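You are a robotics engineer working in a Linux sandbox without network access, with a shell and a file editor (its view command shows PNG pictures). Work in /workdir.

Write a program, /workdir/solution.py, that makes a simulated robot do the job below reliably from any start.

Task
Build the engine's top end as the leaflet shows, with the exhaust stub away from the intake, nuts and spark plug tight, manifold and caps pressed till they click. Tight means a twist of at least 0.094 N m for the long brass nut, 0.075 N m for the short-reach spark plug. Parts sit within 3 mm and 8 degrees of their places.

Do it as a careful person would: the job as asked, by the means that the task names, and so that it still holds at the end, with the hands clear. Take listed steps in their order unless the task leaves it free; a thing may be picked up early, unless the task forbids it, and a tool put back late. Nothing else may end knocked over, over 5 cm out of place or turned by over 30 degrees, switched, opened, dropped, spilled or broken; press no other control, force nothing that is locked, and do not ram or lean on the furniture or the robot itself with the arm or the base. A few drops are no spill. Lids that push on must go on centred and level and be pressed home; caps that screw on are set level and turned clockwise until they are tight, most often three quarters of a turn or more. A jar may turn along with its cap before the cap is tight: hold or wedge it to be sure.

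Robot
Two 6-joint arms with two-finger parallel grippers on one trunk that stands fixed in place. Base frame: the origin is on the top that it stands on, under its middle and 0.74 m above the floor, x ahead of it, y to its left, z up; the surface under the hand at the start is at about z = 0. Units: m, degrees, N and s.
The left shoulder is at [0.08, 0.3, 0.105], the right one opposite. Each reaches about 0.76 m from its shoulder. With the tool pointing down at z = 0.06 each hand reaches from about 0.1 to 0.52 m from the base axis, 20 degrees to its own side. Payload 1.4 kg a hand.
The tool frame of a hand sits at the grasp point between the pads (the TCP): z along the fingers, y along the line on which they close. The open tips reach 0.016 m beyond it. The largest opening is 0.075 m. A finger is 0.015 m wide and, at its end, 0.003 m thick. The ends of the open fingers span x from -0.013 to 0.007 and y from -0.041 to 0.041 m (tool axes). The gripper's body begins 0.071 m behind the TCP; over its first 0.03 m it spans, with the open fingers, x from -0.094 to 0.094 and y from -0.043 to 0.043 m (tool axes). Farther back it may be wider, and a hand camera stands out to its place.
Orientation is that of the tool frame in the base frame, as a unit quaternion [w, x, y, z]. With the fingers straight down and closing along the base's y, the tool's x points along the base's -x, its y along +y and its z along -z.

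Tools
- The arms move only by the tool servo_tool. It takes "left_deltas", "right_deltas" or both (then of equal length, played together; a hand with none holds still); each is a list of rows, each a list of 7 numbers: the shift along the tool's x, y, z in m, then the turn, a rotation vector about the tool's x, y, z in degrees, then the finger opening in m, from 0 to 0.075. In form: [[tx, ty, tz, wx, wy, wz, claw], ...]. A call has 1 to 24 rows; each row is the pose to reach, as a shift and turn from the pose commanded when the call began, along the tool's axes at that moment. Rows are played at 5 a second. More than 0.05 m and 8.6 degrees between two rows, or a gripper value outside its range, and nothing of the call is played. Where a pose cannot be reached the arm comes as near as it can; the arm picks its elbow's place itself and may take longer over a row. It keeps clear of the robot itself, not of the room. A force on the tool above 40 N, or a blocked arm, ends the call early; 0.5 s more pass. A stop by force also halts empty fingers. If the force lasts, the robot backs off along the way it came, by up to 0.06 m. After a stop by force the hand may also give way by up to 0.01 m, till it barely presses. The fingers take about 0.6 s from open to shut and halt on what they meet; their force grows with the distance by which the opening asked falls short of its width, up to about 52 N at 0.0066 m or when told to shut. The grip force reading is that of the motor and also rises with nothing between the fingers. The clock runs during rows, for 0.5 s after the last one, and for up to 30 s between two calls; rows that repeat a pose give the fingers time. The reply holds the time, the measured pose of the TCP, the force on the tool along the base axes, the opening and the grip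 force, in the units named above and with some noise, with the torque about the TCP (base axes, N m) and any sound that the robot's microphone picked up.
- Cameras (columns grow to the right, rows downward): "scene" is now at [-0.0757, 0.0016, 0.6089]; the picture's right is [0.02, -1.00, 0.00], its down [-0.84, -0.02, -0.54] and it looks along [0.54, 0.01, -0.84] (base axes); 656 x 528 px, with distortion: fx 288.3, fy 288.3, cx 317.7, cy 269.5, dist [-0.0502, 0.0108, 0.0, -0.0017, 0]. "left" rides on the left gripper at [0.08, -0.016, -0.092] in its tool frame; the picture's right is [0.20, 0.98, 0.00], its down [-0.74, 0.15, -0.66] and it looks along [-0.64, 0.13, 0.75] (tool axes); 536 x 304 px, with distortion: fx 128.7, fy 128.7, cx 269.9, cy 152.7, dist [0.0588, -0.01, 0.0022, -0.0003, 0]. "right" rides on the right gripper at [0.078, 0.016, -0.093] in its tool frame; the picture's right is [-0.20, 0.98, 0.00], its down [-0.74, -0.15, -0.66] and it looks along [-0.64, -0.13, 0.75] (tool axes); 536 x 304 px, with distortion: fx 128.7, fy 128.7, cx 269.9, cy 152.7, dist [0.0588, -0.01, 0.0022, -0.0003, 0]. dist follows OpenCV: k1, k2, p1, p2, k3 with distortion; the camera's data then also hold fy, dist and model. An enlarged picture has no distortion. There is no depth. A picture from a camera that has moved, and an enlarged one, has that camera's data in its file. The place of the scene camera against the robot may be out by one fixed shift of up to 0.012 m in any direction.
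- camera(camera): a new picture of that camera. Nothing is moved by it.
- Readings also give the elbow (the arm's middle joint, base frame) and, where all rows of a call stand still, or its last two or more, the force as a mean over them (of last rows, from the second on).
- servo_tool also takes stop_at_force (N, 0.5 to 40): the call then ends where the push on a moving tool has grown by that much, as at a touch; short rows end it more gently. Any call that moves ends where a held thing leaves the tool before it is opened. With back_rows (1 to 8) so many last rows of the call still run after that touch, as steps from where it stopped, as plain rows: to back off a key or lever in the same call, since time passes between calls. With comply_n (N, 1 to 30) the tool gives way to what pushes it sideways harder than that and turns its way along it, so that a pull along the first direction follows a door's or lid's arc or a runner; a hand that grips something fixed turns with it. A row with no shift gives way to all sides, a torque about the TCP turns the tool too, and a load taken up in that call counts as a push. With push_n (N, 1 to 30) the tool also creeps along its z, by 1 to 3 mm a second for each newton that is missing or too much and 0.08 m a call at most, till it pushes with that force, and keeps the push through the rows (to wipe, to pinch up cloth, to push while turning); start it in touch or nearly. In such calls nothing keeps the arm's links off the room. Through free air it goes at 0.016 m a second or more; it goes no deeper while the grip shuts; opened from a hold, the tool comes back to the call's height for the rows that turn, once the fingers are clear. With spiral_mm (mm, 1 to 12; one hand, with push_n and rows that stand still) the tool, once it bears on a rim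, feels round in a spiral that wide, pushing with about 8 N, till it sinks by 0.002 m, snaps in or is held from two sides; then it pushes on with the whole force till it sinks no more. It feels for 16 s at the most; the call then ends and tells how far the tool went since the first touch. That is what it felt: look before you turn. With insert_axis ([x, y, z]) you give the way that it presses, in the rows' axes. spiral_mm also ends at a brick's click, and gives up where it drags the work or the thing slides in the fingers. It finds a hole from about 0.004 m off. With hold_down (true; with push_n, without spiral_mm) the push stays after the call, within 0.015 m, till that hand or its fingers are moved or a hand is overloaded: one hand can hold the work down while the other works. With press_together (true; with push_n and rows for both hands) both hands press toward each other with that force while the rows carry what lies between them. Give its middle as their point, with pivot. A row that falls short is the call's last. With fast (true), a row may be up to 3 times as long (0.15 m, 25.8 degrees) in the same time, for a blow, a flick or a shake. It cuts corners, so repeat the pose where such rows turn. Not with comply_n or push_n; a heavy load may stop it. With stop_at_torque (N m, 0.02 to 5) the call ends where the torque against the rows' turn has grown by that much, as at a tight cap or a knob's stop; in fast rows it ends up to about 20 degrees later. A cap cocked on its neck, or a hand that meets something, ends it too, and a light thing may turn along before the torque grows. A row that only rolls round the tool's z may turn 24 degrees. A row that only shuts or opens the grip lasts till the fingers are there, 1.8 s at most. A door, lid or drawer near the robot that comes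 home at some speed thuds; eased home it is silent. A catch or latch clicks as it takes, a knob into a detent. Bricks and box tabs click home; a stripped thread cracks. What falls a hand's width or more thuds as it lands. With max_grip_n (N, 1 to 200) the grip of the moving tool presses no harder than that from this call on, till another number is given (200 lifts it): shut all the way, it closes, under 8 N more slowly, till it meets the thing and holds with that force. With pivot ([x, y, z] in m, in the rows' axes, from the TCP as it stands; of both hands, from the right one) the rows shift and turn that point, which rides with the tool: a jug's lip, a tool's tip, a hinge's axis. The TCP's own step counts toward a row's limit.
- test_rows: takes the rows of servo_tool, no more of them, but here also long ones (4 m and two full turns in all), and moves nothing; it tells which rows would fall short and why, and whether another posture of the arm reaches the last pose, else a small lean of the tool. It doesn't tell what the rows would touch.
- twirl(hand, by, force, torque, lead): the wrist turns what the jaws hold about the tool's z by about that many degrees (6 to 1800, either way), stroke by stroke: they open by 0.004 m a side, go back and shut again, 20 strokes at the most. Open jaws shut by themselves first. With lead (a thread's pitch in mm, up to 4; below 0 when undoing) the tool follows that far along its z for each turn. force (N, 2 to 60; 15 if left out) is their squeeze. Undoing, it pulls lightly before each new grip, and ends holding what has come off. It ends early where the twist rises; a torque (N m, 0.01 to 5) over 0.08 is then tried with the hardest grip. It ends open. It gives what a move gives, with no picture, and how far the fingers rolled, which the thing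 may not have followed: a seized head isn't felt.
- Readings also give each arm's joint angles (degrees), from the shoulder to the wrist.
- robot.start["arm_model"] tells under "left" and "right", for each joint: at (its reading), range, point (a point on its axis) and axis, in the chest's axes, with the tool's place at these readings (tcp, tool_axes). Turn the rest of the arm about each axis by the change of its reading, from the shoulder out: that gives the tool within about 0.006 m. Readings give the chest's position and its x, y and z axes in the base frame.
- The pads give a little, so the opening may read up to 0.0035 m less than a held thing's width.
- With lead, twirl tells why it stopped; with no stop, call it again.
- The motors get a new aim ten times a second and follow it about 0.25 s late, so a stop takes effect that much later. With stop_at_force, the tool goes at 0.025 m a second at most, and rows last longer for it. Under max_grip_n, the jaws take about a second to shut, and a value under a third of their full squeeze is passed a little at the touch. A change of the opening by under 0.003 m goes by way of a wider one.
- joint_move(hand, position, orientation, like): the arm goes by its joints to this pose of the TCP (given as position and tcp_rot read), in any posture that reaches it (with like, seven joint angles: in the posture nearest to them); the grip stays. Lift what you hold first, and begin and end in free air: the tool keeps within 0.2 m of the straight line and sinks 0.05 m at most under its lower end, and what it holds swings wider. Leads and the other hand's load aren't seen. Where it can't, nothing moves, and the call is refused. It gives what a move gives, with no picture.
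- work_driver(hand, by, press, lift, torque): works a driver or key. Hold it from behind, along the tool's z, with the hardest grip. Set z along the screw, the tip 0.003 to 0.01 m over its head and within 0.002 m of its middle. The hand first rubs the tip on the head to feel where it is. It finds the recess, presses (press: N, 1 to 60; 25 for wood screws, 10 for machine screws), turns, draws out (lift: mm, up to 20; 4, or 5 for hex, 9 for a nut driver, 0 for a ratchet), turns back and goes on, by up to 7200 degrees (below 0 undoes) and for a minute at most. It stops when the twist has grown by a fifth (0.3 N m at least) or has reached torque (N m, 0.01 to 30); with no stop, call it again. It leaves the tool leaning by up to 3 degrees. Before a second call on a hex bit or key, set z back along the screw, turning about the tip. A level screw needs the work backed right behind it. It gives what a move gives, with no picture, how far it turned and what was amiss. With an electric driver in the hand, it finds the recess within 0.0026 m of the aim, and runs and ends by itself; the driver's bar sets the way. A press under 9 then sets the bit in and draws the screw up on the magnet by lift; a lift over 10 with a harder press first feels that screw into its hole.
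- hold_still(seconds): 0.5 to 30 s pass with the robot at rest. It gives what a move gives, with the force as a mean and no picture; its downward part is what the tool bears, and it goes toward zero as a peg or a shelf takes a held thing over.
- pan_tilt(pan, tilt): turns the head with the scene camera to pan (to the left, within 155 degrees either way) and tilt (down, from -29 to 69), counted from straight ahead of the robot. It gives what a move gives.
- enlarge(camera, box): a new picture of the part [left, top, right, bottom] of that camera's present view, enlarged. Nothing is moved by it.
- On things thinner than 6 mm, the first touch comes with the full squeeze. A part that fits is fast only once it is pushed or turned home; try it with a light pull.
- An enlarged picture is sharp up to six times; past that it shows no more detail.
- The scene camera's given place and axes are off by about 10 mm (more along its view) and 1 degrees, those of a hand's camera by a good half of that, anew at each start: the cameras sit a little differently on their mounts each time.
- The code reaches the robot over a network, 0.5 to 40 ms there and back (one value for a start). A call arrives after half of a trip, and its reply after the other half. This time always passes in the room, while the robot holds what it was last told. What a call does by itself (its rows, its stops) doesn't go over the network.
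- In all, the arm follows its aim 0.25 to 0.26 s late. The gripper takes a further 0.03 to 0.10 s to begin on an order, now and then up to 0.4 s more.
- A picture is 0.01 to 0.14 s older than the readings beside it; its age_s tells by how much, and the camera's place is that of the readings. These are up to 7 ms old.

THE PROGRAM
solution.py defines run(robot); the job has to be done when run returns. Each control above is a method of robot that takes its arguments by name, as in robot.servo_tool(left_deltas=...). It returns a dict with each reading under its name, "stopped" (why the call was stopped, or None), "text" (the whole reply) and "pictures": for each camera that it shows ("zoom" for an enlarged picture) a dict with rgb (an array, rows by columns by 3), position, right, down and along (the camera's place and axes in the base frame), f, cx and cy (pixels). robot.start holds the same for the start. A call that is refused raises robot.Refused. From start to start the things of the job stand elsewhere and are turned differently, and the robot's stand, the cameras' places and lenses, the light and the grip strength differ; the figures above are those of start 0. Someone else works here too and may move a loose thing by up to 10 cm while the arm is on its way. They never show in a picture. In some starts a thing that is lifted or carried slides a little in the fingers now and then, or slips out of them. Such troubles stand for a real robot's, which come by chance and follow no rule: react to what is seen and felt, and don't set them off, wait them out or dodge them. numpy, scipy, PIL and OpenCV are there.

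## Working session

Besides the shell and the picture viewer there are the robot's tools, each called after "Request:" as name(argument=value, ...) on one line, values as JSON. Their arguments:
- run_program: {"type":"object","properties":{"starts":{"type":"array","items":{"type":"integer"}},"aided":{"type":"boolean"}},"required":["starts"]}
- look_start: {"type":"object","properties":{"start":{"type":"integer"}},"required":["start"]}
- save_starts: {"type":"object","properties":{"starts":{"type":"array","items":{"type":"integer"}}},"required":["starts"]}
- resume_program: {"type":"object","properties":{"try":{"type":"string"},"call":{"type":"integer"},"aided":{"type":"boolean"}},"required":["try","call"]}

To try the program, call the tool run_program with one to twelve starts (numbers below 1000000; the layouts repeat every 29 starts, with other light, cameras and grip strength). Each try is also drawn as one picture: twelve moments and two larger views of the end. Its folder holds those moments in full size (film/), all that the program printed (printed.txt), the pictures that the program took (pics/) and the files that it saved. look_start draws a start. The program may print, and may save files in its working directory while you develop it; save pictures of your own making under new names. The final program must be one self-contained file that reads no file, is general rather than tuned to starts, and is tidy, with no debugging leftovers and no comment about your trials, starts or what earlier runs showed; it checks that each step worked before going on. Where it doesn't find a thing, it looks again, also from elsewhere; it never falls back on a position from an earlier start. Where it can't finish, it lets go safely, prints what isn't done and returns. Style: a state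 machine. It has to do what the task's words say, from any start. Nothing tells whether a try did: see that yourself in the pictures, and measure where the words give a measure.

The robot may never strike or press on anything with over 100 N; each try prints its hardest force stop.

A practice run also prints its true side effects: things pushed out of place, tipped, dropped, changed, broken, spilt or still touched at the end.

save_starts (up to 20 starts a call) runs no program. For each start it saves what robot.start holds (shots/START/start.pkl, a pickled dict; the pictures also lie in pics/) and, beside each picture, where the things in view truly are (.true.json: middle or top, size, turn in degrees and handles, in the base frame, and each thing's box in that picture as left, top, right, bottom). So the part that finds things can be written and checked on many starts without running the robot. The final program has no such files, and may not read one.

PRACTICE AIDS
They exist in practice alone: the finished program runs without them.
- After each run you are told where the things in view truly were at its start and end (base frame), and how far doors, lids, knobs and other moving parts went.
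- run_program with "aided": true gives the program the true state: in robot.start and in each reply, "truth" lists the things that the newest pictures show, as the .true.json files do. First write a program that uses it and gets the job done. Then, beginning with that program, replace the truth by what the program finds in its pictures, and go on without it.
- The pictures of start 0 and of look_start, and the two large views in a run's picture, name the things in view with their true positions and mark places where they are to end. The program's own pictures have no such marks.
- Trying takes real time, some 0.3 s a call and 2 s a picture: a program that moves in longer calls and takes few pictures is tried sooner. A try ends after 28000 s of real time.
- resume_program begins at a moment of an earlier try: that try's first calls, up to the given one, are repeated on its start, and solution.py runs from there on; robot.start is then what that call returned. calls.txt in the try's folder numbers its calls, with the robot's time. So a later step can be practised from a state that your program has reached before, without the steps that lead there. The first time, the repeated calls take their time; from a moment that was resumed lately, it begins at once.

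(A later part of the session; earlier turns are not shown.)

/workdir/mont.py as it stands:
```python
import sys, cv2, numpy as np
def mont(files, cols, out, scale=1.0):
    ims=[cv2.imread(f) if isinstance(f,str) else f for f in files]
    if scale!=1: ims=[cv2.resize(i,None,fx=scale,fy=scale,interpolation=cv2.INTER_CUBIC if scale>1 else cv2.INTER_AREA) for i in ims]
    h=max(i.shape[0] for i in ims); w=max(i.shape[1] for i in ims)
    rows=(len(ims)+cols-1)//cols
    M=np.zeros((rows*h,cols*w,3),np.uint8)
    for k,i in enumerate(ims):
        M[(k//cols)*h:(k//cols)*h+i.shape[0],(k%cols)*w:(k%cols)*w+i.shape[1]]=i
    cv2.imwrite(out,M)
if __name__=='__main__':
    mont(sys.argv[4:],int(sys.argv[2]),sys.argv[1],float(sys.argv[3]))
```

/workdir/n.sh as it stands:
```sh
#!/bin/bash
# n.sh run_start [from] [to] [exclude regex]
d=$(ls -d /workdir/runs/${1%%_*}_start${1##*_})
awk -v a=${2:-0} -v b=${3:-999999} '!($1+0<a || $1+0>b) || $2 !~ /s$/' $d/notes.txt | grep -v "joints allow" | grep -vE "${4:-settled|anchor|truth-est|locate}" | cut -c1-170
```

```bash
cd /workdir && cat src/h_planning.py
```

```text
# ---------------------------------------------------------------- planning ways and grasps

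HOVER = 16.0


def balls(arm, frames):
    """Middles and radii of balls that cover the camera, the wrist and the forearm."""
    lens = apply(arm.mount, (0, 0, -12))
    on_tool = [lens, 0.65 * lens + (0, 0, -42), 0.3 * lens + (0, 0, -84), (-44, 0, -115), (-44, 0, -166)]
    elbow, wrist = frames[2, :3, 3], frames[3, :3, 3]
    forearm = wrist + np.linspace(0, 1, 5)[:, None] * (elbow - wrist)
    return (np.r_[apply(frames[-1], on_tool), apply(frames[3], [(70, 0, 50)]), forearm],
            np.array([18, 10, 10, 42, 42, 38, 42, 40, 40, 40, 45]))


def room(arm, q, solids, opening, carried=None, shy=0.0):
    """How far the arm at these readings stays from the solids and, less shy, from itself. A margin that grows with
    the distance from the fingertips is taken off."""
    allowed = berth(arm.hand, q, opening) - 4
    if allowed < -5:
        return allowed
    frames = arm.frames(q)
    skin = hand_skin(opening) if carried is None else np.r_[hand_skin(opening), carried]
    middles, radii = balls(arm, frames)
    points = apply(frames[-1], skin)
    apart = np.r_[distances(solids, points, 25.0), distances(solids, middles, 70.0)]
    for limb, low, high, radius in ((frames[1], 40, 264, 22 + shy), (frames[0], -105, 35, 38 + shy)):
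        x, y, z = apply(inv(limb), np.r_[points, middles[:4]]).T
        apart[:len(x)] = np.minimum(apart[:len(x)], np.sqrt(x * x + y * y + (z - np.clip(z, low, high)) ** 2) - radius)
    return float(min(allowed, (apart - np.r_[0.04 * np.maximum(TIP - skin[:, 2], 0), radii + 4]).min()))


def raised(arm, q, height):
    """Readings with the tool that much higher, drawn away from the arm's foot if it is close to it, and leaning
    outward no more than the wrist needs."""
    T = chain(arm.hand, q)[-1]
    outward = np.clip(200 - norm((T[:3, 3] - foot(arm.hand))[:2]), 0, 0.7 * height)
    T = shift(*outward * turn(2, q[0])[:2, 0], height) @ T
    for lean in range(0, 80, 3):
        higher = joints(arm.hand, nudged(T, np.r_[0, 0, 0, -lean * turn(2, q[0])[:3, 1]]))
        if leeway(higher) >= min(leeway(q), 1.0) - 0.01:
            return higher if berth(arm.hand, higher, arm.opening) > 4 else None
    return None


def route(arm, goal, at_a_pinch):
    """The corners of a way from the arm's aim to the goal: up, across and down. None where there is no clear one."""
    solids, opening, carried = arm.world.solids(), arm.opening, arm.carried
    ladders = []
    for q in (arm.aim, goal):
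        rungs = [raised(arm, q, height) for height in (25, 55, 90, 130, 170, 210, 250)]
        ladders.append([q] + [rung for rung in rungs if rung is not None])

    others, sizes = balls(arm.other, arm.other.frames(arm.other.q))
    others, sizes = np.r_[others, apply(arm.other.tool, [(-10, 0, -25)])], np.r_[sizes, 45]

    def spare(q):
        middles, radii = balls(arm, arm.frames(q))
        apart = np.linalg.norm(middles[:, None] - others, axis=2) - radii[:, None] - sizes
        return min(apart.min() - 40, room(arm, q, solids, opening, carried, 18))

    def clear(a, b, enough):
        count = int(np.abs((b - a) * (8, 8, 6, 5, 3, 2.5)).sum() / 22) + 2
        return all(spare(a + (b - a) * k / (count - 1)) >= enough for k in sorted(range(count), key=lambda k: k % 4))

    pairs = sorted(itertools.product(*(range(len(ladder)) for ladder in ladders)), key=sum)
    tucks = (None, (-15, 0, 60, 0), (-35, 20, 85, 0), (-20, -55, 10, 0))
    margins = (14.0, 5.0, min(-3.0, spare(arm.aim) - 1))[:3 if at_a_pinch else 2]
    for enough, tuck, swing in itertools.product(margins, tucks, (1, 0.6)):
        for up, down in pairs:
            a, b = ladders[0][up], ladders[1][down]
            detour = [np.r_[swing * q[0], tuck or q[1:5], q[5]] for q in (a, b) if tuck or swing < 1]
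            across = [a, *detour, b]
            if all(clear(p, q, enough) for p, q in zip(across, across[1:])):
                return ladders[0][1:up + 1] + across[1:-1] + ladders[1][down::-1]
    return None


def strain(q):
    """The cost of a posture: infinite out of reach, high near the ends of the joints."""
    if leeway(q) < 1:
        return math.inf
    return (max(0.0, 6 - leeway(q)) / 4) ** 2 + (q[5] / 200) ** 2 + (q[4] / 100) ** 2 + (q[1] / 110) ** 2


def crowding(clearance):
    """The cost of having only that much room."""
    if clearance < -1:
        return math.inf
    return (max(0.0, 6 - clearance) / 3.2) ** 3 + 3 * max(0.0, 2.2 - clearance) ** 2


def bite(points):
    """How far the deepest of some points in the tool's frame lies within the outline of the pads."""
    x, _, z = points.T
    return float(np.min([TIP - 0.5 - z, 5.5 - x, (x + 20.3 - 0.9 * z) / 1.345], 0).max(initial=-99))


def grasp_pose(hold, azimuth, lean):
    """The tool's pose in the part's frame. The camera's side of the hand rises with the lean."""
    cosine, sine = math.cos(math.radians(lean)), math.sin(math.radians(lean))
    inward = hold.depth - 6 * (abs(cosine) + abs(sine))
    height = hold.top - inward if cosine > -0.01 else hold.bottom + inward
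    return turn(2, azimuth) @ shift(hold.aside * np.sign(lean), 0, height) @ turn(1, lean) @ DOWN @ shift(z=6 - TIP)


VARIANTS = sorted((a + b + c, spare, shallow, slide) for (spare, a), (shallow, b), (slide, c) in itertools.product(
    ((14, 0), (9, 0.6), (5.5, 2), (4, 5)), ((0, 0), (4, 1.5), (7, 3)), [(k, 0.3 * k * k) for k in range(-3, 4)]))


class Grasp:
    """One way to take a part that has the pose T, or to set it down so. The fingers turn a part that lies askew."""

    def __init__(self, arm, kind, T, hold, azimuth, lean, skew=0.0):
        self.arm, self.kind, self.T, self.hold, self.azimuth, self.lean = arm, kind, T, hold, azimuth, lean
        self.key = arm.hand, hold, azimuth % kind.period if kind.period else 0, lean
        self.tool = T @ grasp_pose(hold, azimuth, lean)
        cornered = kind.period == 60 and azimuth % 60 != 0
        self.width = hold.width * (1.15 if cornered else 1)
        self.span = (self.width + 11 * math.sin(math.radians(abs(skew)))) / math.cos(math.radians(skew))
        self.opening, self.grounded, self.snug, self.whole_cost = self.width + 14, False, False, None
        slant = 180 - tilt_of(self.tool)
        self.cost = math.inf
        if slant < 62:
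            edge_on = kind is WASHER and lean < -35
            self.cost = (slant / 35) ** 2 + (4 * self.tool[2, 1]) ** 2 + hold.price + 3 * cornered + 4 * edge_on
            across = -SIDE[arm.hand] * (self.tool[1, 3] - arm.world.base[1, 3])
            self.cost += strain(arm.reading(self.tool)) + min(max(0.0, across - 80) / 40, 3.5) ** 2 + abs(skew) / 4
        if self.cost < math.inf:
            q = arm.reading(self.over(HOVER))
            self.cost += 0 if leeway(q) >= 0.5 and berth(arm.hand, q, self.span) > -4 else math.inf

    def over(self, margin):
        """The tool's pose, raised till the fingertips are that far above the part."""
        top = apply(self.T, self.kind.corners)[:, 2].max()
        return shift(z=top + margin - apply(self.tool, TOE)[:, 2].min()) @ self.tool

    def fitted(self, solids):
        """Chooses the opening, the height and the spot on the part that suit the surroundings. Gives the whole cost."""
        if self.whole_cost is None:
            self.whole_cost = math.inf
            breadth = solids[:, 4:6].max(1) if self.kind.height < 2 else solids[:, 4:6].min(1)
            below = (breadth + solids[:, 6] > 16) & (solids[:, 7] < max(18, self.kind.underside(self.T) + 1.5))
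            floors, walls = solids[below], solids[~below]
            floors[:, 7] += min(0.0, self.kind.underside(self.T) + 1)
            if self.cost < math.inf and self._room(shift(z=9) @ self.tool, self.span, floors, walls) > -4:
                self._vary(floors, walls)
        return self.whole_cost

    def _room(self, tool, opening, floors, walls):
        arm, rise = self.arm, self.over(HOVER)[2, 3] - tool[2, 3]
        q, higher, lens = arm.reading(tool), arm.reading(shift(z=rise) @ tool), apply(tool @ arm.mount, [(0, 0, -12)])
        if min(leeway(q), leeway(higher)) < 0.5:
            return -99
        return min(room(arm, q, walls, opening), distances(floors, lens)[0] - 21, berth(arm.hand, higher, opening) - 3)

    def _vary(self, floors, walls):
        plain, hold, thickness, tries = self.tool, self.hold, self.kind.height, 8
        flat = 30 if hold.width > 50 else 0
        band = np.array(list(itertools.product(np.linspace(-flat, flat, 1 + flat), [self.width / 2],
                                               np.linspace(hold.bottom, hold.top, 9))))
        bands = [apply(self.T @ turn(2, self.azimuth), band * (1, side, 1)) for side in (1, -1)]
        for price, spare, shallow, slide in VARIANTS:
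            cost, opening = self.cost + price, self.span + spare
            if cost >= self.whole_cost or not tries:
                break
            tool = shift(*slide * (11 if flat else 2.5) * unit(plain[:2, 0])) @ plain
            skin = np.r_[hand_skin(opening), toes(self.width), toes((self.width + opening) / 2)]
            points, margins = apply(tool, skin), 0.05 * (TIP - skin[:, 2])
            lift = float((floor_under(floors, points, 1.2) + margins - points[:, 2]).max())
            tool = shift(z=max(shallow, lift)) @ tool
            depth = min(np.mean([bite(apply(inv(tool), each) + (error, 0, 0)) for error in (-3, 0, 3)]) for each in bands)
            cost += 0.4 * max(0.0, 5 - depth) + 2.5 * max(0.0, min(3.0, 0.4 * thickness) - depth)
            tips = min(distances(walls, apply(tool, skin[skin[:, 2] > 0][:-2 * len(TOE) * 2])).min(),
                       distances(walls, apply(tool, toes(self.width))).min() + 1.5)
            if opening <= 75 and depth > min(2.0, 0.45 * thickness - 1.3) and cost + crowding(tips) < self.whole_cost:
                cost, tries = cost + crowding(min(tips, self._room(tool, opening, floors, walls))), tries - 1
                if cost < self.whole_cost:
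                    under = [floor_under(floors, apply(tool, toes(opening)), margin) for margin in (-3, 3)]
                    self.whole_cost, self.tool, self.opening, self.snug = cost, tool, opening, tips < 2.5
                    self.grounded = lift > shallow - 1.5 and (np.ptp(under) < 1 or thickness < 2)
                    self.why = f"spare {spare} shallow {shallow} slide {slide} lift {lift:.1f} bite {depth:.1f} tips {tips:.1f}"  #D


def leans(kind, hold):
    """The leans at which the pads close on a hold and not on something wider."""
    wider = kind.corners[np.abs(kind.corners[:, 1]) > 0.58 * hold.width]
    return [lean for lean in range(-180, 180, 5) if bite(apply(inv(grasp_pose(hold, 0, lean)), wider)) < -2]


def grasps(arms, kind, T, skew=0.0):
    """The reachable ways to take a part, not yet checked for room."""
    T = about(T, kind.middle)(np.r_[np.zeros(5), skew])
    flipped = about(T, kind.middle)(np.r_[0, 0, 0, 180 * T[:3, 1]])
    poses = [each for each in (T, flipped) if each[2, 2] > -0.5] if kind.reversible else [T]
    found = []
    for P, hold in itertools.product(poses, kind.holds):
        for lean, azimuth in itertools.product(leans(kind, hold), range(0, 360, kind.facets or 15)):
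            _, across, up, _ = (P @ turn(2, azimuth) @ turn(1, lean))[2]
            if up > 0.45 and abs(across) < 0.54:
                found += [Grasp(arm, kind, P, hold, azimuth, lean, skew) for arm in arms]
    return [grasp for grasp in found if grasp.cost < math.inf]


class Placing:
    """The best way for an arm to bring a part, which has the pose grip in the tool's frame, to its seat: how the
    part is turned, how high it is let go, and how far it can be turned back and forth there."""

    ABOVE = 9.0

    def __init__(self, arm, step, grip, width, solids):
        def free(seat, height):
            q = arm.reading(shift(z=height) @ seat @ inv(grip))
            return room(arm, q, solids, self.opening) + 2 if leeway(q) >= 1 else -99.0

        def swing(seat, way):
            return next((a for a in range(0, 90, 6) if min(free(seat @ turn(2, way * (a + 6)), height)
                                                           for height in (0, step.entry + 4)) < 1.5), 90)

        self.cost, self.seat, self.release, self.swing = math.inf, step.seat, 0.0, (0, 0)
        self.opening = 7 + (1.155 * step.kind.holds[0].width if step.thread else width)
        least, best, most = step.slide
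        options = []
        for yaw in range(0, 360, 15 if step.kind.period < 180 else step.kind.period):
            seat = step.seat @ turn(2, yaw)
            over = arm.reading(shift(z=step.entry + self.ABOVE) @ seat @ inv(grip))
            options.append((strain(over) + ((180 - tilt_of(grip)) / 35) ** 2, yaw, seat))
        for cost, _, seat in sorted(options, key=lambda each: each[:2]):
            for release in range(least, most + 1, 4):
                total = cost + (3 + 0.06 * release if release > best else 0)
                if total >= self.cost:
                    break
                total, swings = total + crowding(free(seat, release)), (0, 0)
                if step.thread and total < self.cost:
                    swings = swing(seat, 1), swing(seat, -1)
                    total += 400 / sum(swings) - 2 if sum(swings) >= 72 else math.inf
                if total < self.cost:
                    self.cost, self.seat, self.release, self.swing = total, seat, release, swings
            if step.thread and self.cost < math.inf:
                break


def hemmed_in(world, part):
    """Whether it is a washer that lies flat and close by a wall."""
    solids = world.solids(but=part)
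    walls = solids[solids[:, 7] > part.kind.underside(part.T) + 1.5]
    return part.kind is WASHER and part.kind.tilt(part.T) < 10 and beside(walls, part.middle[None]).min() < 14


def dragging(world, arms, part):
    """How to bring a part into the open with the shut fingertips, on it if it is flat and else behind it: the arm,
    the tool's pose and a level step. None if there is no way."""
    solids, skin, level = world.solids(but=part), part.skin, part.kind.underside(part.T)
    flat = skin[:, 2].max() < level + 6
    walls, steps = solids[solids[:, 7] > level + 2.5], circle(19 if flat else 32, 0, 16)
    feet = apply(world.base, [foot(hand) * (1, 1, 0) for hand in SIDE])
    free = sum(np.minimum(beside(walls, part.middle + share * steps).min(0), 25) for share in (0.5, 1))
    free += floor_under(solids, part.middle + steps, -3).clip(max=level)
    free += np.linalg.norm(part.middle + steps - feet[:, None], axis=2).min(0).clip(max=150)
    for step in steps[np.argsort(-free)[:6]]:
        if beside(walls, skin + step / 2).min() < min(beside(walls, skin).min(), 0) - 2:
            continue
        x, y, _ = part.middle + (0.15 * step if flat else unit(step) * (((skin - part.middle) @ unit(step)).min() - 10))
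        options = []
        for arm, yaw, lean in itertools.product(arms, range(0, 360, 15), (0,) if flat else range(-45, 46, 15)):
            tool = shift(x, y, level + flat * part.kind.height) @ turn(2, yaw) @ turn(1, lean) @ DOWN @ shift(z=-TIP)
            tool = shift(z=6 * abs(tool[2, 0])) @ tool
            way = [arm.reading(shift(*aside) @ tool) for aside in ((0, 0, 0), step * (not flat), (0, 0, 2 * HOVER))]
            if all(leeway(q) >= 1 for q in way):
                options.append((strain(way[0]) + (lean / 25) ** 2 + crowding(min(room(arm, q, walls, 0) for q in way) - 2),
                                arm, tool, step))
        cost, *best = min(options, key=lambda each: each[0], default=[math.inf])
        if cost < 30:
            return best
    return None


Plan = collections.namedtuple("Plan", "cost grasp stage", defaults=[math.inf, None, None])
Plan.__doc__ = """How to take a part and, if it can't go to its seat at once, how to set it down on the way."""


class Planner:
    """Finds how to get a part to its seat. Grasps like those that have failed cost more."""

    def __init__(self, world, arms, step, part, failed):
        self.world, self.arms, self.step, self.kind, self.failed = world, arms, step, part.kind, failed
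        self.solids = world.solids(but=part)
        self._placings = {}

    def placing_cost(self, grasp):
        """The reed valve's flange hides how it is turned, so a grasp of it is the better the more turns it suits."""
        def cost(azimuth):
            key = hand, hold, azimuth, lean
            if key not in self._placings:
                self._placings[key] = Placing(grasp.arm, self.step, inv(grasp_pose(*key[1:])), grasp.width, self.solids).cost
            return self._placings[key]

        hand, hold, turned, lean = grasp.key
        if self.kind is REED:
            return cost(turned) + np.mean([min(cost(azimuth), 12) for azimuth in range(15, 180, 30)]) - 2
        return cost(turned if self.kind.facets == 180 else 0)

    def options(self, T, skews=(0,)):
        found = [grasp for skew in skews for grasp in grasps(self.arms, self.kind, T, skew)]
        for grasp in found:
            alike = [1 - norm(gap(tool, grasp.tool)) / 60 for arm, tool in self.failed if arm is grasp.arm]
            grasp.cost += 2.5 * np.maximum(alike, 0).sum() ** 2
        return sorted(found, key=lambda grasp: grasp.cost)

    def direct(self, options, best=Plan()):
        """The cheapest of the grasps with which the part can be fitted."""
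        for grasp in sorted(options, key=lambda each: each.cost + (each.lean / 35) ** 2):
            apt = abs(grasp.lean) <= 65 and not (self.step.thread and grasp.hold.price)
            if apt and grasp.cost + (grasp.lean / 35) ** 2 < best.cost:
                placing = self.placing_cost(grasp)
                if grasp.cost + placing < best.cost and grasp.fitted(self.solids) + placing < best.cost:
                    best = Plan(grasp.whole_cost + placing, grasp)
        return best

    def stages(self):
        """For each arm, the free spot on the table that suits it best."""
        spots = np.array([(x, y, 0.0) for x in range(-210, 160, 15) for y in range(-450, 451, 15)])
        taken = np.r_[self.solids[self.solids[:, 7] > 0], self.world.blind]
        free = np.minimum(beside(taken, spots).min(0) - self.kind.radius, 45)
        reaches = [np.linalg.norm((spots - apply(self.world.base, foot(arm.hand)))[:, :2], axis=1) for arm in self.arms]
        return [spots[np.argmax(free - 0.2 * abs(reach - 320) - 0.03 * abs(spots[:, 1]))] for reach in reaches]

    def rest(self, grasp):
        """How to set the part down where, or else much as, it lay when it was taken with that grasp."""
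        (x, y, _), lift = self.stages()[0], -self.kind.underside(grasp.T)
        middle = apply(grasp.T, self.kind.middle)
        poses = [shift(x, y, lift) @ turn(2, yaw) @ shift(*-middle[:2]) @ grasp.T for yaw in range(0, 360, 20)]
        options = [Grasp(grasp.arm, self.kind, T, grasp.hold, grasp.azimuth, grasp.lean) for T in poses]
        return min(options + [grasp], key=lambda each: each.fitted(self.solids) + 3 * (each is not grasp))

    def plan(self, T):
        best = Plan()
        for skews in ((0,), (15, -15), (30, -30))[:3 if self.kind.facets or abs(T[2, 2]) < 0.8 else 1]:
            if best.cost > 30:
                options = self.options(T, skews)
                best = self.direct(options, best)
                if best.cost > 11 and any(grasp.fitted(self.solids) < best.cost for grasp in options):
                    best = self.staged(T, options, best)
        return best

    def staged(self, T, options, best):
        """The cheapest way to set the part down where it can be taken better, if that is cheaper than the best so far."""
        firsts = collections.defaultdict(list)
        for grasp in options:
            firsts[grasp.key].append(grasp)
        now = self.kind.tilt(T)
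        for tilt in (tilt for tilt in self.kind.rests if tilt == 0 or 30 < abs(tilt) < now + 20):
            for (arm, spot), yaw in itertools.product(zip(self.arms, self.stages()),
                                                      range(0, 360 if tilt else self.kind.period or 1, 30)):
                seconds = grasps([arm], self.kind, self.kind.resting(*spot, yaw, tilt))
                onward = 4 + self.direct(seconds, Plan(25 + abs(tilt) / 5 if abs(tilt) < now - 20 else math.inf)).cost
                for second in seconds:
                    for first in firsts[second.key]:
                        if all(cost() + second.cost + onward < best.cost
                               for cost in (lambda: first.cost, lambda: first.fitted(self.solids))):
                            cost = first.whole_cost + second.fitted(self.solids) + onward
                            best = Plan(cost, first, second) if cost < best.cost else best
        return best
```

```bash
cd /workdir && cat src/b_shapes.py
```

```text
# ---------------------------------------------------------------- the bench
# Its frame lies on the table under the bore: x away from the robot, the intake toward -y.

DECK, STUD_TOP, INTAKE_TOP, INTAKE_Y = 84.0, 178.0, 79.5, -82.0
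STUDS = ((20, -26), (-20, 26), (20, 26), (-20, -26))
CORNERS = tuple(itertools.product((-1, 1), repeat=2))


def crankcase():
    crank = shift(z=43.8) @ turn(1, -90)
    pieces = [block(124, 190, 0, 8, step=4).at(0, -25),
              block(58.2, 78.2, 78, DECK, 7).where(lambda x, y, z: z > 83),
              block(52.3, 74.7, 8, 78, 4),
              lathe([(16.5, DECK), (16.5, 119.5), (14.5, 121.2), (0, 121.2)], 32),
              (lathe([(22, 56), (22, 73.5), (17.8, 73.5), (17.8, INTAKE_TOP), (0, INTAKE_TOP)], 32)
               + rim(oblong(17.4, 23.6, INTAKE_TOP))).at(0, INTAKE_Y),
              block(41.5, 105, 8, 56, 5).at(0, -52.5).where(lambda x, y, z: z < 52),
              lathe([(0, -51.4), (32.5, -51.4), (32.5, -36), (0, -36)], 32).moved(crank),
              lathe([(31.1, 26), (31.1, 33), (0, 33)], 32).moved(crank),
              lathe([(13.7, 33), (13.7, 41), (0, 41)]).moved(crank),
              lathe([(5.5, 41), (5.5, 56), (0, 56)], 12).moved(crank)]
    pieces += [prism(circle(6.2, 8, 6), 12).at(51.2 * a, 84.2 * b - 25).where(lambda x, y, z: z > 11.9)
               for a, b in CORNERS]
    stud = lathe([(3, DECK), (3, STUD_TOP - 1.8), (2, STUD_TOP), (0, STUD_TOP)], 16, 1.5)
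    return pieces + [stud.at(x, y).where(lambda x, y, z: abs(z - STUD_TOP + 1.8) > 0.1) for x, y in STUDS]


def boards():
    pieces = [block(7, 190, 9, 17).at(34.4, 230.4)]
    for x, y, length, width in ((-17.9, 230.4, 165, 220), (-7.8, -290.3, 185, 200)):
        pieces.append(block(length, width, 0, 9, step=3).at(x, y).where(lambda x, y, z: z > 8))
        pieces += [prism(circle(3.3, 9, 12), 10.4).at(x + a * (length / 2 - 7), y + b * (width / 2 - 7))
                   for a, b in CORNERS]
    pieces += [block(75, 5.8, 9, 17).at(-52.8, y) for y in (154.4, 196.6, 264.6, 306.8)]
    return pieces + [prism(circle(3, 9, 12), 15).at(-14.8, y) for y in (-220.7, -270.7)]


HOLDERS = ((50, -230.3, 13.4, 7.2, 21.5), (45, -350.4, 20.5, 14.2, 29.7))
RINGS = [lathe([(outer, 9), (outer, top), (inner, top), (inner, 9)]).at(x, y) for x, y, outer, inner, top in HOLDERS]
FIXTURES = crankcase() + boards()
BENCH = sum(FIXTURES + RINGS)
NEIGHBOURS = [block(120, 220, 0, 100).at(372, 420), prism(circle(42, 0), 70).at(360, -408),
              prism(circle(58, 0), 85).at(68, 600), prism(circle(52, 0), 35).at(-58, 603),
              block(2000, 100, 0, 2000, step=2000).at(0, -686), block(100, 2000, 0, 2000, step=2000).at(475, 0)]
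TABLE = block(3000, 3000, -40, 0, step=3000)
LEAFLET = block(300, 427, -4, 0, step=10).at(150).moved(turn(1, -60)).where(lambda x, y, z: z > 1.732 * x - 0.1)
FOOTING = [lathe([(50, 0), (50, 8), (0, 8)], 32).where(lambda x, y, z: z > 7.9)] + [
    block(68, 200, 0, 2, 8).at(60, y).where(lambda x, y, z: (z > 1.9) & (abs(y) < 255)) for y in (-300, 300)]


# ---------------------------------------------------------------- the hand

def finger():
    """One finger in the tool's frame, with its pad on y = 0."""
    sections = ((-60, 8.0, -70.5, 4.4, 23.6, 2.6), (-49.0, 8.0, -65.5, 3.4, 23.6, 2.6), (-11.5, 5.3, -30.0, 0.8, 7.6, -0.5),
                (3.6, 5.5, -16.8, 0.0, 5.0, 0), (12.0, 5.5, -8.8, 0, 3.4, 0), (16, 5.5, -5.4, 0, 3.1, 0))
    rings = [np.array([(front - bevel, back, z), (rear, back, z), (rear, pad, z), (front, pad, z)])
             for z, front, rear, pad, back, bevel in sections]
    return loft(rings + [np.broadcast_to(rings[-1].mean(0), (4, 3))], 2).where(lambda x, y, z: z > -50)


FINGER = finger()
TIP = 17.0
TOE = np.array([(x, y, TIP) for x in (-6.5, -3, 0, 3, 6) for y in (0, 3)])
FINGER_SKIN = np.r_[TOE, [p for p in FINGER.dots(3.0) if 2 < p[2] < 15], [p for p in FINGER.dots(6.0) if p[2] <= 2]]
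PALM = block(92, 88, -92, -61, step=100).at(-42)
PALM_SKIN = PALM.dots(10.0)
WRIST = PALM + prism(circle(40, -205, 8), -92, 200).at(-44) + block(80, 30, -112, -88, step=100).at(35)
LENS = block(40, 40, -28, -2, step=100)
LIMB = lathe([(0, -45), (45, -45), (45, 300), (0, 300)], 8, 400)
PEDESTAL = prism(circle(50, 0, 8), 140, 400)
POLE = loft([circle(20, 100, 8), circle(20, 550, 8) - (68, 0, 0)], 500) + prism(circle(52, 0, 8), 50, 400)


def fingers(opening):
    one = FINGER.at(0, opening / 2)
    return one + one.moved(np.diag([1.0, -1, 1, 1]))


def toes(opening):
    one = TOE + (0, opening / 2, 0)
    return np.r_[one, one * (1, -1, 1)]


def hand_skin(opening):
    one = FINGER_SKIN + (0, opening / 2, 0)
    return np.r_[one, one * (1, -1, 1), PALM_SKIN]


# ---------------------------------------------------------------- the parts

Hold = collections.namedtuple("Hold", "width bottom top depth aside price", defaults=[0.0, 0.0])
Hold.__doc__ = """A band round a part for the pads, how deep the tips go past its top, how far beside the axis, and
how much less it is liked than the part's first hold."""


class Kind:
    """A sort of part. Its frame lies in the middle of its underside as it is fitted.

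    tints: the least and most of its colour (see tint); period: the turn about its axis that leaves it the same (0 if
    it is round); facets: the same for where it can be gripped; rests: the tilts about y at which it can lie;
    reversible: either end may go down."""

    def __init__(self, name, shape, tints, holds, period=0, facets=None, rests=(0,), reversible=False, mass=0.01,
                 squeeze=200):
        self.name, self.shape, self.tints, self.period = name, shape, np.array(tints), period
        self.holds = [Hold(*each) for each in holds]
        self.facets = period if facets is None else facets
        self.rests, self.reversible, self.mass, self.squeeze = rests, reversible, mass, squeeze
        self.corners = np.unique(shape.faces.reshape(-1, 3).round(2), axis=0)
        self.height = float(self.corners[:, 2].max())
        self.middle = np.array([0, 0, self.height / 2])
        self.radius = float(np.linalg.norm(self.corners - self.middle, axis=1).max())
        self.skin = shape.dots(max(4.0, self.radius / 7))
        self._sketches, self._rests = {}, {}

    def sketch(self, eye):
        """A rough outline as seen from an eye given in the part's frame."""
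        key = tuple(np.round(6 * unit(eye - self.middle)))
        if key not in self._sketches:
            points, along = outline(self.shape, np.eye(4), self.middle + 300 * unit(np.array(key)), most=200)
            every = max(1, len(points) // 48)
            self._sketches[key] = points[::every], along[::every]
        return self._sketches[key]

    def resting(self, x, y, level, yaw, tilt):
        """The pose in which the part lies on a level with its middle over (x, y)."""
        if (yaw, tilt) not in self._rests:
            T = turn(2, yaw) @ turn(1, tilt) @ turn(2, 30 if self.period == 60 else 0) @ shift(*-self.middle)
            self._rests[yaw, tilt] = shift(z=-self.underside(T)) @ T
        return shift(x, y, level) @ self._rests[yaw, tilt]

    def tilt(self, T):
        """How far the part is from standing as it is fitted."""
        return 90 - abs(90 - tilt_of(T)) if self.reversible else tilt_of(T)

    def underside(self, T):
        return float(apply(T, self.corners)[:, 2].min())


def tube(outer, inner, height, bevel):
    return lathe([(inner, 0), (outer - bevel, 0), (outer, bevel), (outer, height - bevel), (outer - bevel, height),
                  (inner, height), (inner, 0)], 24, 1.2)


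def cup(outer, inner, height):
    return lathe([(0, height - 2), (inner, height - 2), (inner, 0), (outer, 0), (outer, height - 1),
                  (outer - 1, height), (0, height)], 32, 2).where(lambda x, y, z: (z < 1) | (np.hypot(x, y) > inner + 0.2))


def stud_holes(radius, z):
    return sum(rim(circle(radius, z, 16)).at(y, x) for x, y in STUDS)


def gasket(bore, hole):
    return block(78, 58, 0, 1, 7) + rim(circle(bore, 1, 48)) + stud_holes(hole, 1)


STUB = lathe([(9.5, 39), (9.5, 54), (0, 54)], step=1).moved(shift(z=21) @ turn(1, 90))


def cylinder():
    holes = rim(circle(17, 0, 48)) + stud_holes(5.1, 0)
    return (block(78, 58, 0, 56, 7).where(lambda x, y, z: (z < 0.1) | (z > 55.9)) + STUB
            + holes.at(z=56) + holes.moved(turn(0, 180)))


def head():
    bosses = sum(lathe([(7.8, 7), (7.8, 23.6), (3.5, 23.6), (3.5, 7)], 16).at(y, x) for x, y in STUDS)
    bosses += lathe([(13.2, 7), (13.2, 23.8), (7.2, 23.8), (7.2, 7)], 32)
    fins = sum(block(76, 1.6, 7, 22.4, step=8).at(0, 7.1 * k) for k in (-1.5, -0.5, 0.5, 1.5))
    return block(78, 58, 0, 7, 7) + (bosses + fins).where(lambda x, y, z: z > 22.3) + stud_holes(3.5, 0).moved(turn(0, 180))


def plug():
    return (lathe([(0, 0), (5.5, 0), (6.1, 0.7), (6.1, 11.2), (9.5, 11.2), (9.5, 20.3)], step=2)
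            + prism(circle(12.1, 20.3, 6), 29.8, 2).moved(turn(2, 30))
            + lathe([(5.8, 29.8), (5.1, 59), (4.2, 60.3), (2.5, 60.3), (2.5, 68), (0, 68)], 16, 2))


def reed():
    wedge = loft([oblong(0, 0, 0), oblong(2.4, 22.3, 0), oblong(16.5, 22.3, 20)], 1)
    petal = rim(oblong(14.8, 18.5, 0), 1.5).moved(shift(4.4, 0, 8.2) @ turn(1, 109.4))
    wedge += petal + petal.moved(turn(2, 180))
    return wedge + lathe([(0, 20), (16, 20), (16, 22.7), (11, 22.7), (11, 35), (8.1, 35), (8.1, 22.7)], 32, 2)


def manifold():
    return lathe([(11.5, 17), (18.2, 11), (18.2, 0), (22, 0), (22, 13), (13.6, 19.5), (13.6, 34), (11.5, 34),
                  (11.5, 17)], 32).where(lambda x, y, z: (z < 0.1) | (z > 33.9) | (np.hypot(x, y) > np.interp(z, (11, 19.5), (21, 13))))


def nut():
    hole = rim(circle(3.2, 0, 16))
    return prism(circle(7.5, 0, 6), 18, 1.2).moved(turn(2, 30)) + hole.at(z=18) + hole.moved(turn(0, 180))


METAL, BLACK = ((-0.7, -0.4, -0.6), (3, 0.0, -0.05)), ((-4, -0.5, -0.6), (-0.25, 0.0, -0.05))
DOWEL = Kind("dowel", tube(4.85, 3.4, 19, 0.5), BLACK, [(9.7, 0, 19, 11)], rests=(0, 90), reversible=True)
BASE_GASKET = Kind("base gasket", gasket(18.3, 5.2), ((-1, -1.2, -0.3), (1, -0.35, 0.3)), [(58, 0, 1, 6, 22)], 180,
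                   rests=(0, 11), reversible=True, squeeze=25)
CYLINDER = Kind("cylinder", cylinder(), METAL, [(58, 0, 56, 20)], 360, 180, rests=(0, -90, 180), mass=0.42)
HEAD_GASKET = Kind("head gasket", gasket(17.2, 3.4), ((-1.5, -0.3, -0.5), (2, 0.8, 1)), [(58, 0, 1, 6)], 180,
                   rests=(0, 11), reversible=True, squeeze=25)
HEAD = Kind("head", head(), BLACK, [(58, 0, 7, 7)], 180, rests=(0, 90, 180), mass=0.15)
WASHER = Kind("washer", tube(7.5, 3.4, 3, 0.4), METAL, [(15, 0, 3, 5, -2.5)], rests=(0, 27, 90), reversible=True)
NUT = Kind("nut", nut(), ((-1.5, -0.2, 0.2), (1, 0.4, 1.5)), [(13, 0, 18, 12)], 60, 30, rests=(0, 90), reversible=True)
PLUG = Kind("spark plug", plug(), METAL, [(21, 20.3, 29.8, 12), (10.5, 44, 59, 10, 0, 10)], 60, 30,
            rests=(0, 82, 98), mass=0.05)
SUPPRESSOR = Kind("suppressor cap", cup(10, 6.5, 43), ((-1.5, 0.2, 0.15), (1, 1.1, 1.5)), [(20, 0, 43, 18)],
                  rests=(0, 90, 180))
REED = Kind("reed valve", reed(), ((-1.5, -0.4, -0.6), METAL[1]), [(21, 22.7, 35, 9), (32, 20, 22.7, 6.5, 0, 1)],
            180, 0, rests=(0, 54, 112, 180))
MANIFOLD = Kind("manifold", manifold(), BLACK, [(27.2, 19.5, 34, 12), (44, 0, 13, 11, 0, 1)], rests=(0, 90, 112, 180))
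DUST_CAP = Kind("red cap", cup(17.5, 14, 11.5), ((-1.5, 0.55, -0.5), (1, 2, 0.25)), [(35, 0, 11.5, 9)],
                rests=(0, 90, 180))


Thread = collections.namedtuple("Thread", "depth pitch tight")
Thread.__doc__ = """How far over its seat a thread takes, its pitch and the twist (N m) at which it is tight."""


class Step:
    """A part's place on the engine, the height at which its underside first meets its guide, and either its thread
    or the least, the best and the most that it is left to slide down by itself. A part that clicks home is pressed on
    its top with the fingertips so far apart."""

    def __init__(self, kind, place, entry, thread=None, slide=(0, 0, 0), tips=None, yaw=90):
        self.kind, self.seat, self.entry = kind, shift(*place) @ turn(2, yaw), entry - place[2]
        self.thread, self.slide, self.tips, self.clicks = thread, slide, tips, tips is not None


STEPS = [*(Step(DOWEL, (x, y, 79.5), STUD_TOP, slide=(0, 3, 45)) for x, y in STUDS[:2]),
         Step(BASE_GASKET, (0, 0, DECK), STUD_TOP, slide=(7, 11, 35)),
         Step(CYLINDER, (0, 0, 85), STUD_TOP),
         Step(HEAD_GASKET, (0, 0, 141), STUD_TOP, slide=(7, 11, 15)),
         Step(HEAD, (0, 0, 142), STUD_TOP, slide=(0, 0, 4)),
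         *(Step(WASHER, (x, y, 166), STUD_TOP, slide=(2, 2, 6)) for x, y in STUDS),
         *(Step(NUT, (x, y, 169), STUD_TOP, Thread(6.0, 1.0, 0.094)) for x, y in STUDS),
         Step(PLUG, (0, 0, 154.8), 166, Thread(5.2, 1.25, 0.075)),
         Step(SUPPRESSOR, (0, 0, 184.5), 222.8, slide=(3, 3, 11), tips=0),
         Step(REED, (0, INTAKE_Y, 59.5), INTAKE_TOP, slide=(0, 0, 12), yaw=0),
         Step(MANIFOLD, (0, INTAKE_Y, 74.2), 94.5, slide=(2, 2, 6), tips=20),
         Step(DUST_CAP, (0, INTAKE_Y, 99.3), 108, slide=(3, 3, 3), tips=0)]
KINDS = (CYLINDER, HEAD, BASE_GASKET, HEAD_GASKET, MANIFOLD, DUST_CAP, SUPPRESSOR, PLUG, REED, NUT, WASHER, DOWEL)
```

```bash
cd /workdir && ./n.sh 030_11 178 197 "XXXX" | cut -c1-170; sed -n '179,193p' runs/030_start11/log.txt | cut -c1-200; ls marks/030_start11 | grep jpg | tr '\n' ' ' | cut -c500-; cat mk.py; ls runs/030_start18/pics | grep png | tail -150 | head -30 | tr '\n' ' '
```

```text
178 266s settled 1 [0.35 0.60 -0.25] trim [0.00 0.00 0.00]
178 266s == ENTER base gasket
179 267s peck [-0.89 -0.20 88.2 0.25 0.46 0.02] sunk 5.79
179 267s == SLIDE base gasket
180 268s lower 0 [-1.24 -0.03 74.3 0.18 0.41 0.12]
181 269s lower 0 [-0.81 -0.19 60.1 0.20 0.43 0.13]
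182 270s lower 0 [-0.53 -0.25 45.9 0.20 0.42 0.13]
183 272s lower 0 [-0.80 0.10 32.5 0.18 0.30 0.01]
184 272s lower 0 [-0.61 0.04 24.9 0.07 0.14 0.00]
185 273s lower 0 [-0.66 0.08 24.7 0.08 0.15 0.00]
186 279s lower 2 [-1.27 3.02 16.6 1.17 0.61 0.31]
186 279s == RELEASE base gasket
186 279s released [-1.27 3.02 16.6 1.17 0.61 0.31]
188 282s == CHECK base gasket
189 282s anchor 0.63 565 [0.19 0.05 0.08 -0.00 0.01 -0.00] surprise 1.27
191 282s anchor 0.58 643 [0.36 -0.28 -0.09 -0.04 -0.07 -0.07] surprise 1.04
191 282s check base gasket 0.59 [0.64 0.60 0.61] [-0.63 1.84 14.3 -0.08 -0.30 -0.18] home 0.41
191 282s    truth-est [-0.62 0.60 0.37] z [98.0 99.0] tilt 0 yaw -90.00
191 282s == REGRIP base gasket
192 286s settled 1 [0.17 -0.85 -1.26] trim [0.00 0.00 0.00]
193 288s SETBACK the fingers missed the part
193 288s == RECOVER base gasket
194 289s == CHECK base gasket
195 289s anchor 0.61 473 [0.08 0.03 0.02 0.00 0.01 0.00] surprise 1.12
197 289s anchor 0.54 505 [0.04 -0.24 -0.15 0.02 -0.02 -0.03] surprise 1.13
197 289s check base gasket 0.56 [0.59 0.60 0.60] [-0.71 1.82 14.4 -0.24 -0.20 -0.21] home 0.43
197 289s    truth-est [-0.53 0.64 0.30] z [98.0 99.0] tilt 0 yaw -90.00
197 289s == REGRIP base gasket
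.jpg 0195.jpg 0196.jpg 0197.jpg 0202.jpg 0203.jpg 0204.jpg 0209.jpg 0210.jpg 0211.jpg 0216.jpg 0217.jpg 0218.jpg 0223.jpg 0224.jpg 0225.jpg 0230.jpg 0231.jpg 0232.jpg 
import sys,glob
from mont import mont
run,cols,scale=sys.argv[1:4]; a,b=run.split('_')
mont([f'/workdir/marks/{a}_start{b}/{int(n):04d}.jpg' for n in sys.argv[4:]],int(cols),'/workdir/tmp/a.png',float(scale))
741_zoom.png 742_zoom.png 743_zoom.png 745_zoom.png 754_zoom.png 755_zoom.png 756_zoom.png 757_zoom.png 770_zoom.png 771_zoom.png 772_zoom.png 782_zoom.png 783_zoom.png 784_zoom.png 786_zoom.png 797_zoom.png 798_zoom.png 799_zoom.png 800_zoom.png 813_zoom.png 814_zoom.png 815_zoom.png 817_zoom.png 818_zoom.png 819_zoom.png 820_zoom.png 823_zoom.png 824_zoom.png 825_zoom.png 826_zoom.png 
```

```bash
cd /workdir && grep -E "^(18[3-9]|19[0-3]) " runs/030_start11/log.txt | cut -c1-200; python3 mk.py 030_11 3 0.45 189 190 191; cp tmp/a.png tmp/b.png;  ls marks/030_start18 | grep jpg | tr '\n' ' ' | grep -oE "07[2-6][0-9].jpg" | tr '\n' ' '; python3 mk.py 030_18 3 0.4 732 743 745 758 760 765
```

```text
183 272s servo_tool left 3 {} [307.1 64.3 134.7] F [1.10 -0.40 0.60] M [-0.01 0.04 0.00] w 57.00 21.10 wall 582 cpu 63
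184 272s servo_tool left 2 {} [307.1 64.1 126.8] F [-0.10 0.80 0.20] M [0.02 0.03 0.00] w 57.00 21.40 wall 585 cpu 63
185 273s servo_tool left 1 {} [307.0 64.1 126.6] F [0.10 0.10 1.10] M [0.04 0.06 0.01] w 57.00 20.90 wall 587 cpu 63
186 279s servo_tool left 24 {} [305.7 65.9 118.9] F [0.00 0.70 -0.20] M [-0.04 -0.04 -0.02] w 57.00 21.40 wall 598 cpu 63
187 280s servo_tool left 4 {'max_grip_n': 200} [305.5 66.3 118.2] F [0.10 -0.30 -0.50] M [0.00 0.01 -0.01] w 65.10 0.00 wall 600 cpu 63
188 282s servo_tool left 7 {} [306.1 64.4 204.7] F [2.90 0.10 1.20] M [-0.01 0.02 -0.06] w 65.10 0.10 wall 602 cpu 63
192 286s servo_tool left 9 {} [307.2 64.8 125.8] F [0.40 0.00 0.60] M [0.04 0.04 0.00] w 65.10 0.00 wall 613 cpu 65
193 288s servo_tool left 2 {'max_grip_n': 25} [307.1 65.1 125.6] F [-4.50 -0.40 0.30] M [0.05 -0.07 0.11] w 45.00 25.10 wall 615 cpu 65
0728.jpg 0729.jpg 0730.jpg 0732.jpg 0742.jpg 0743.jpg 0744.jpg 0745.jpg 0758.jpg 0759.jpg 0760.jpg 0762.jpg 0763.jpg 0764.jpg 0765.jpg 0768.jpg 0769.jpg 
```

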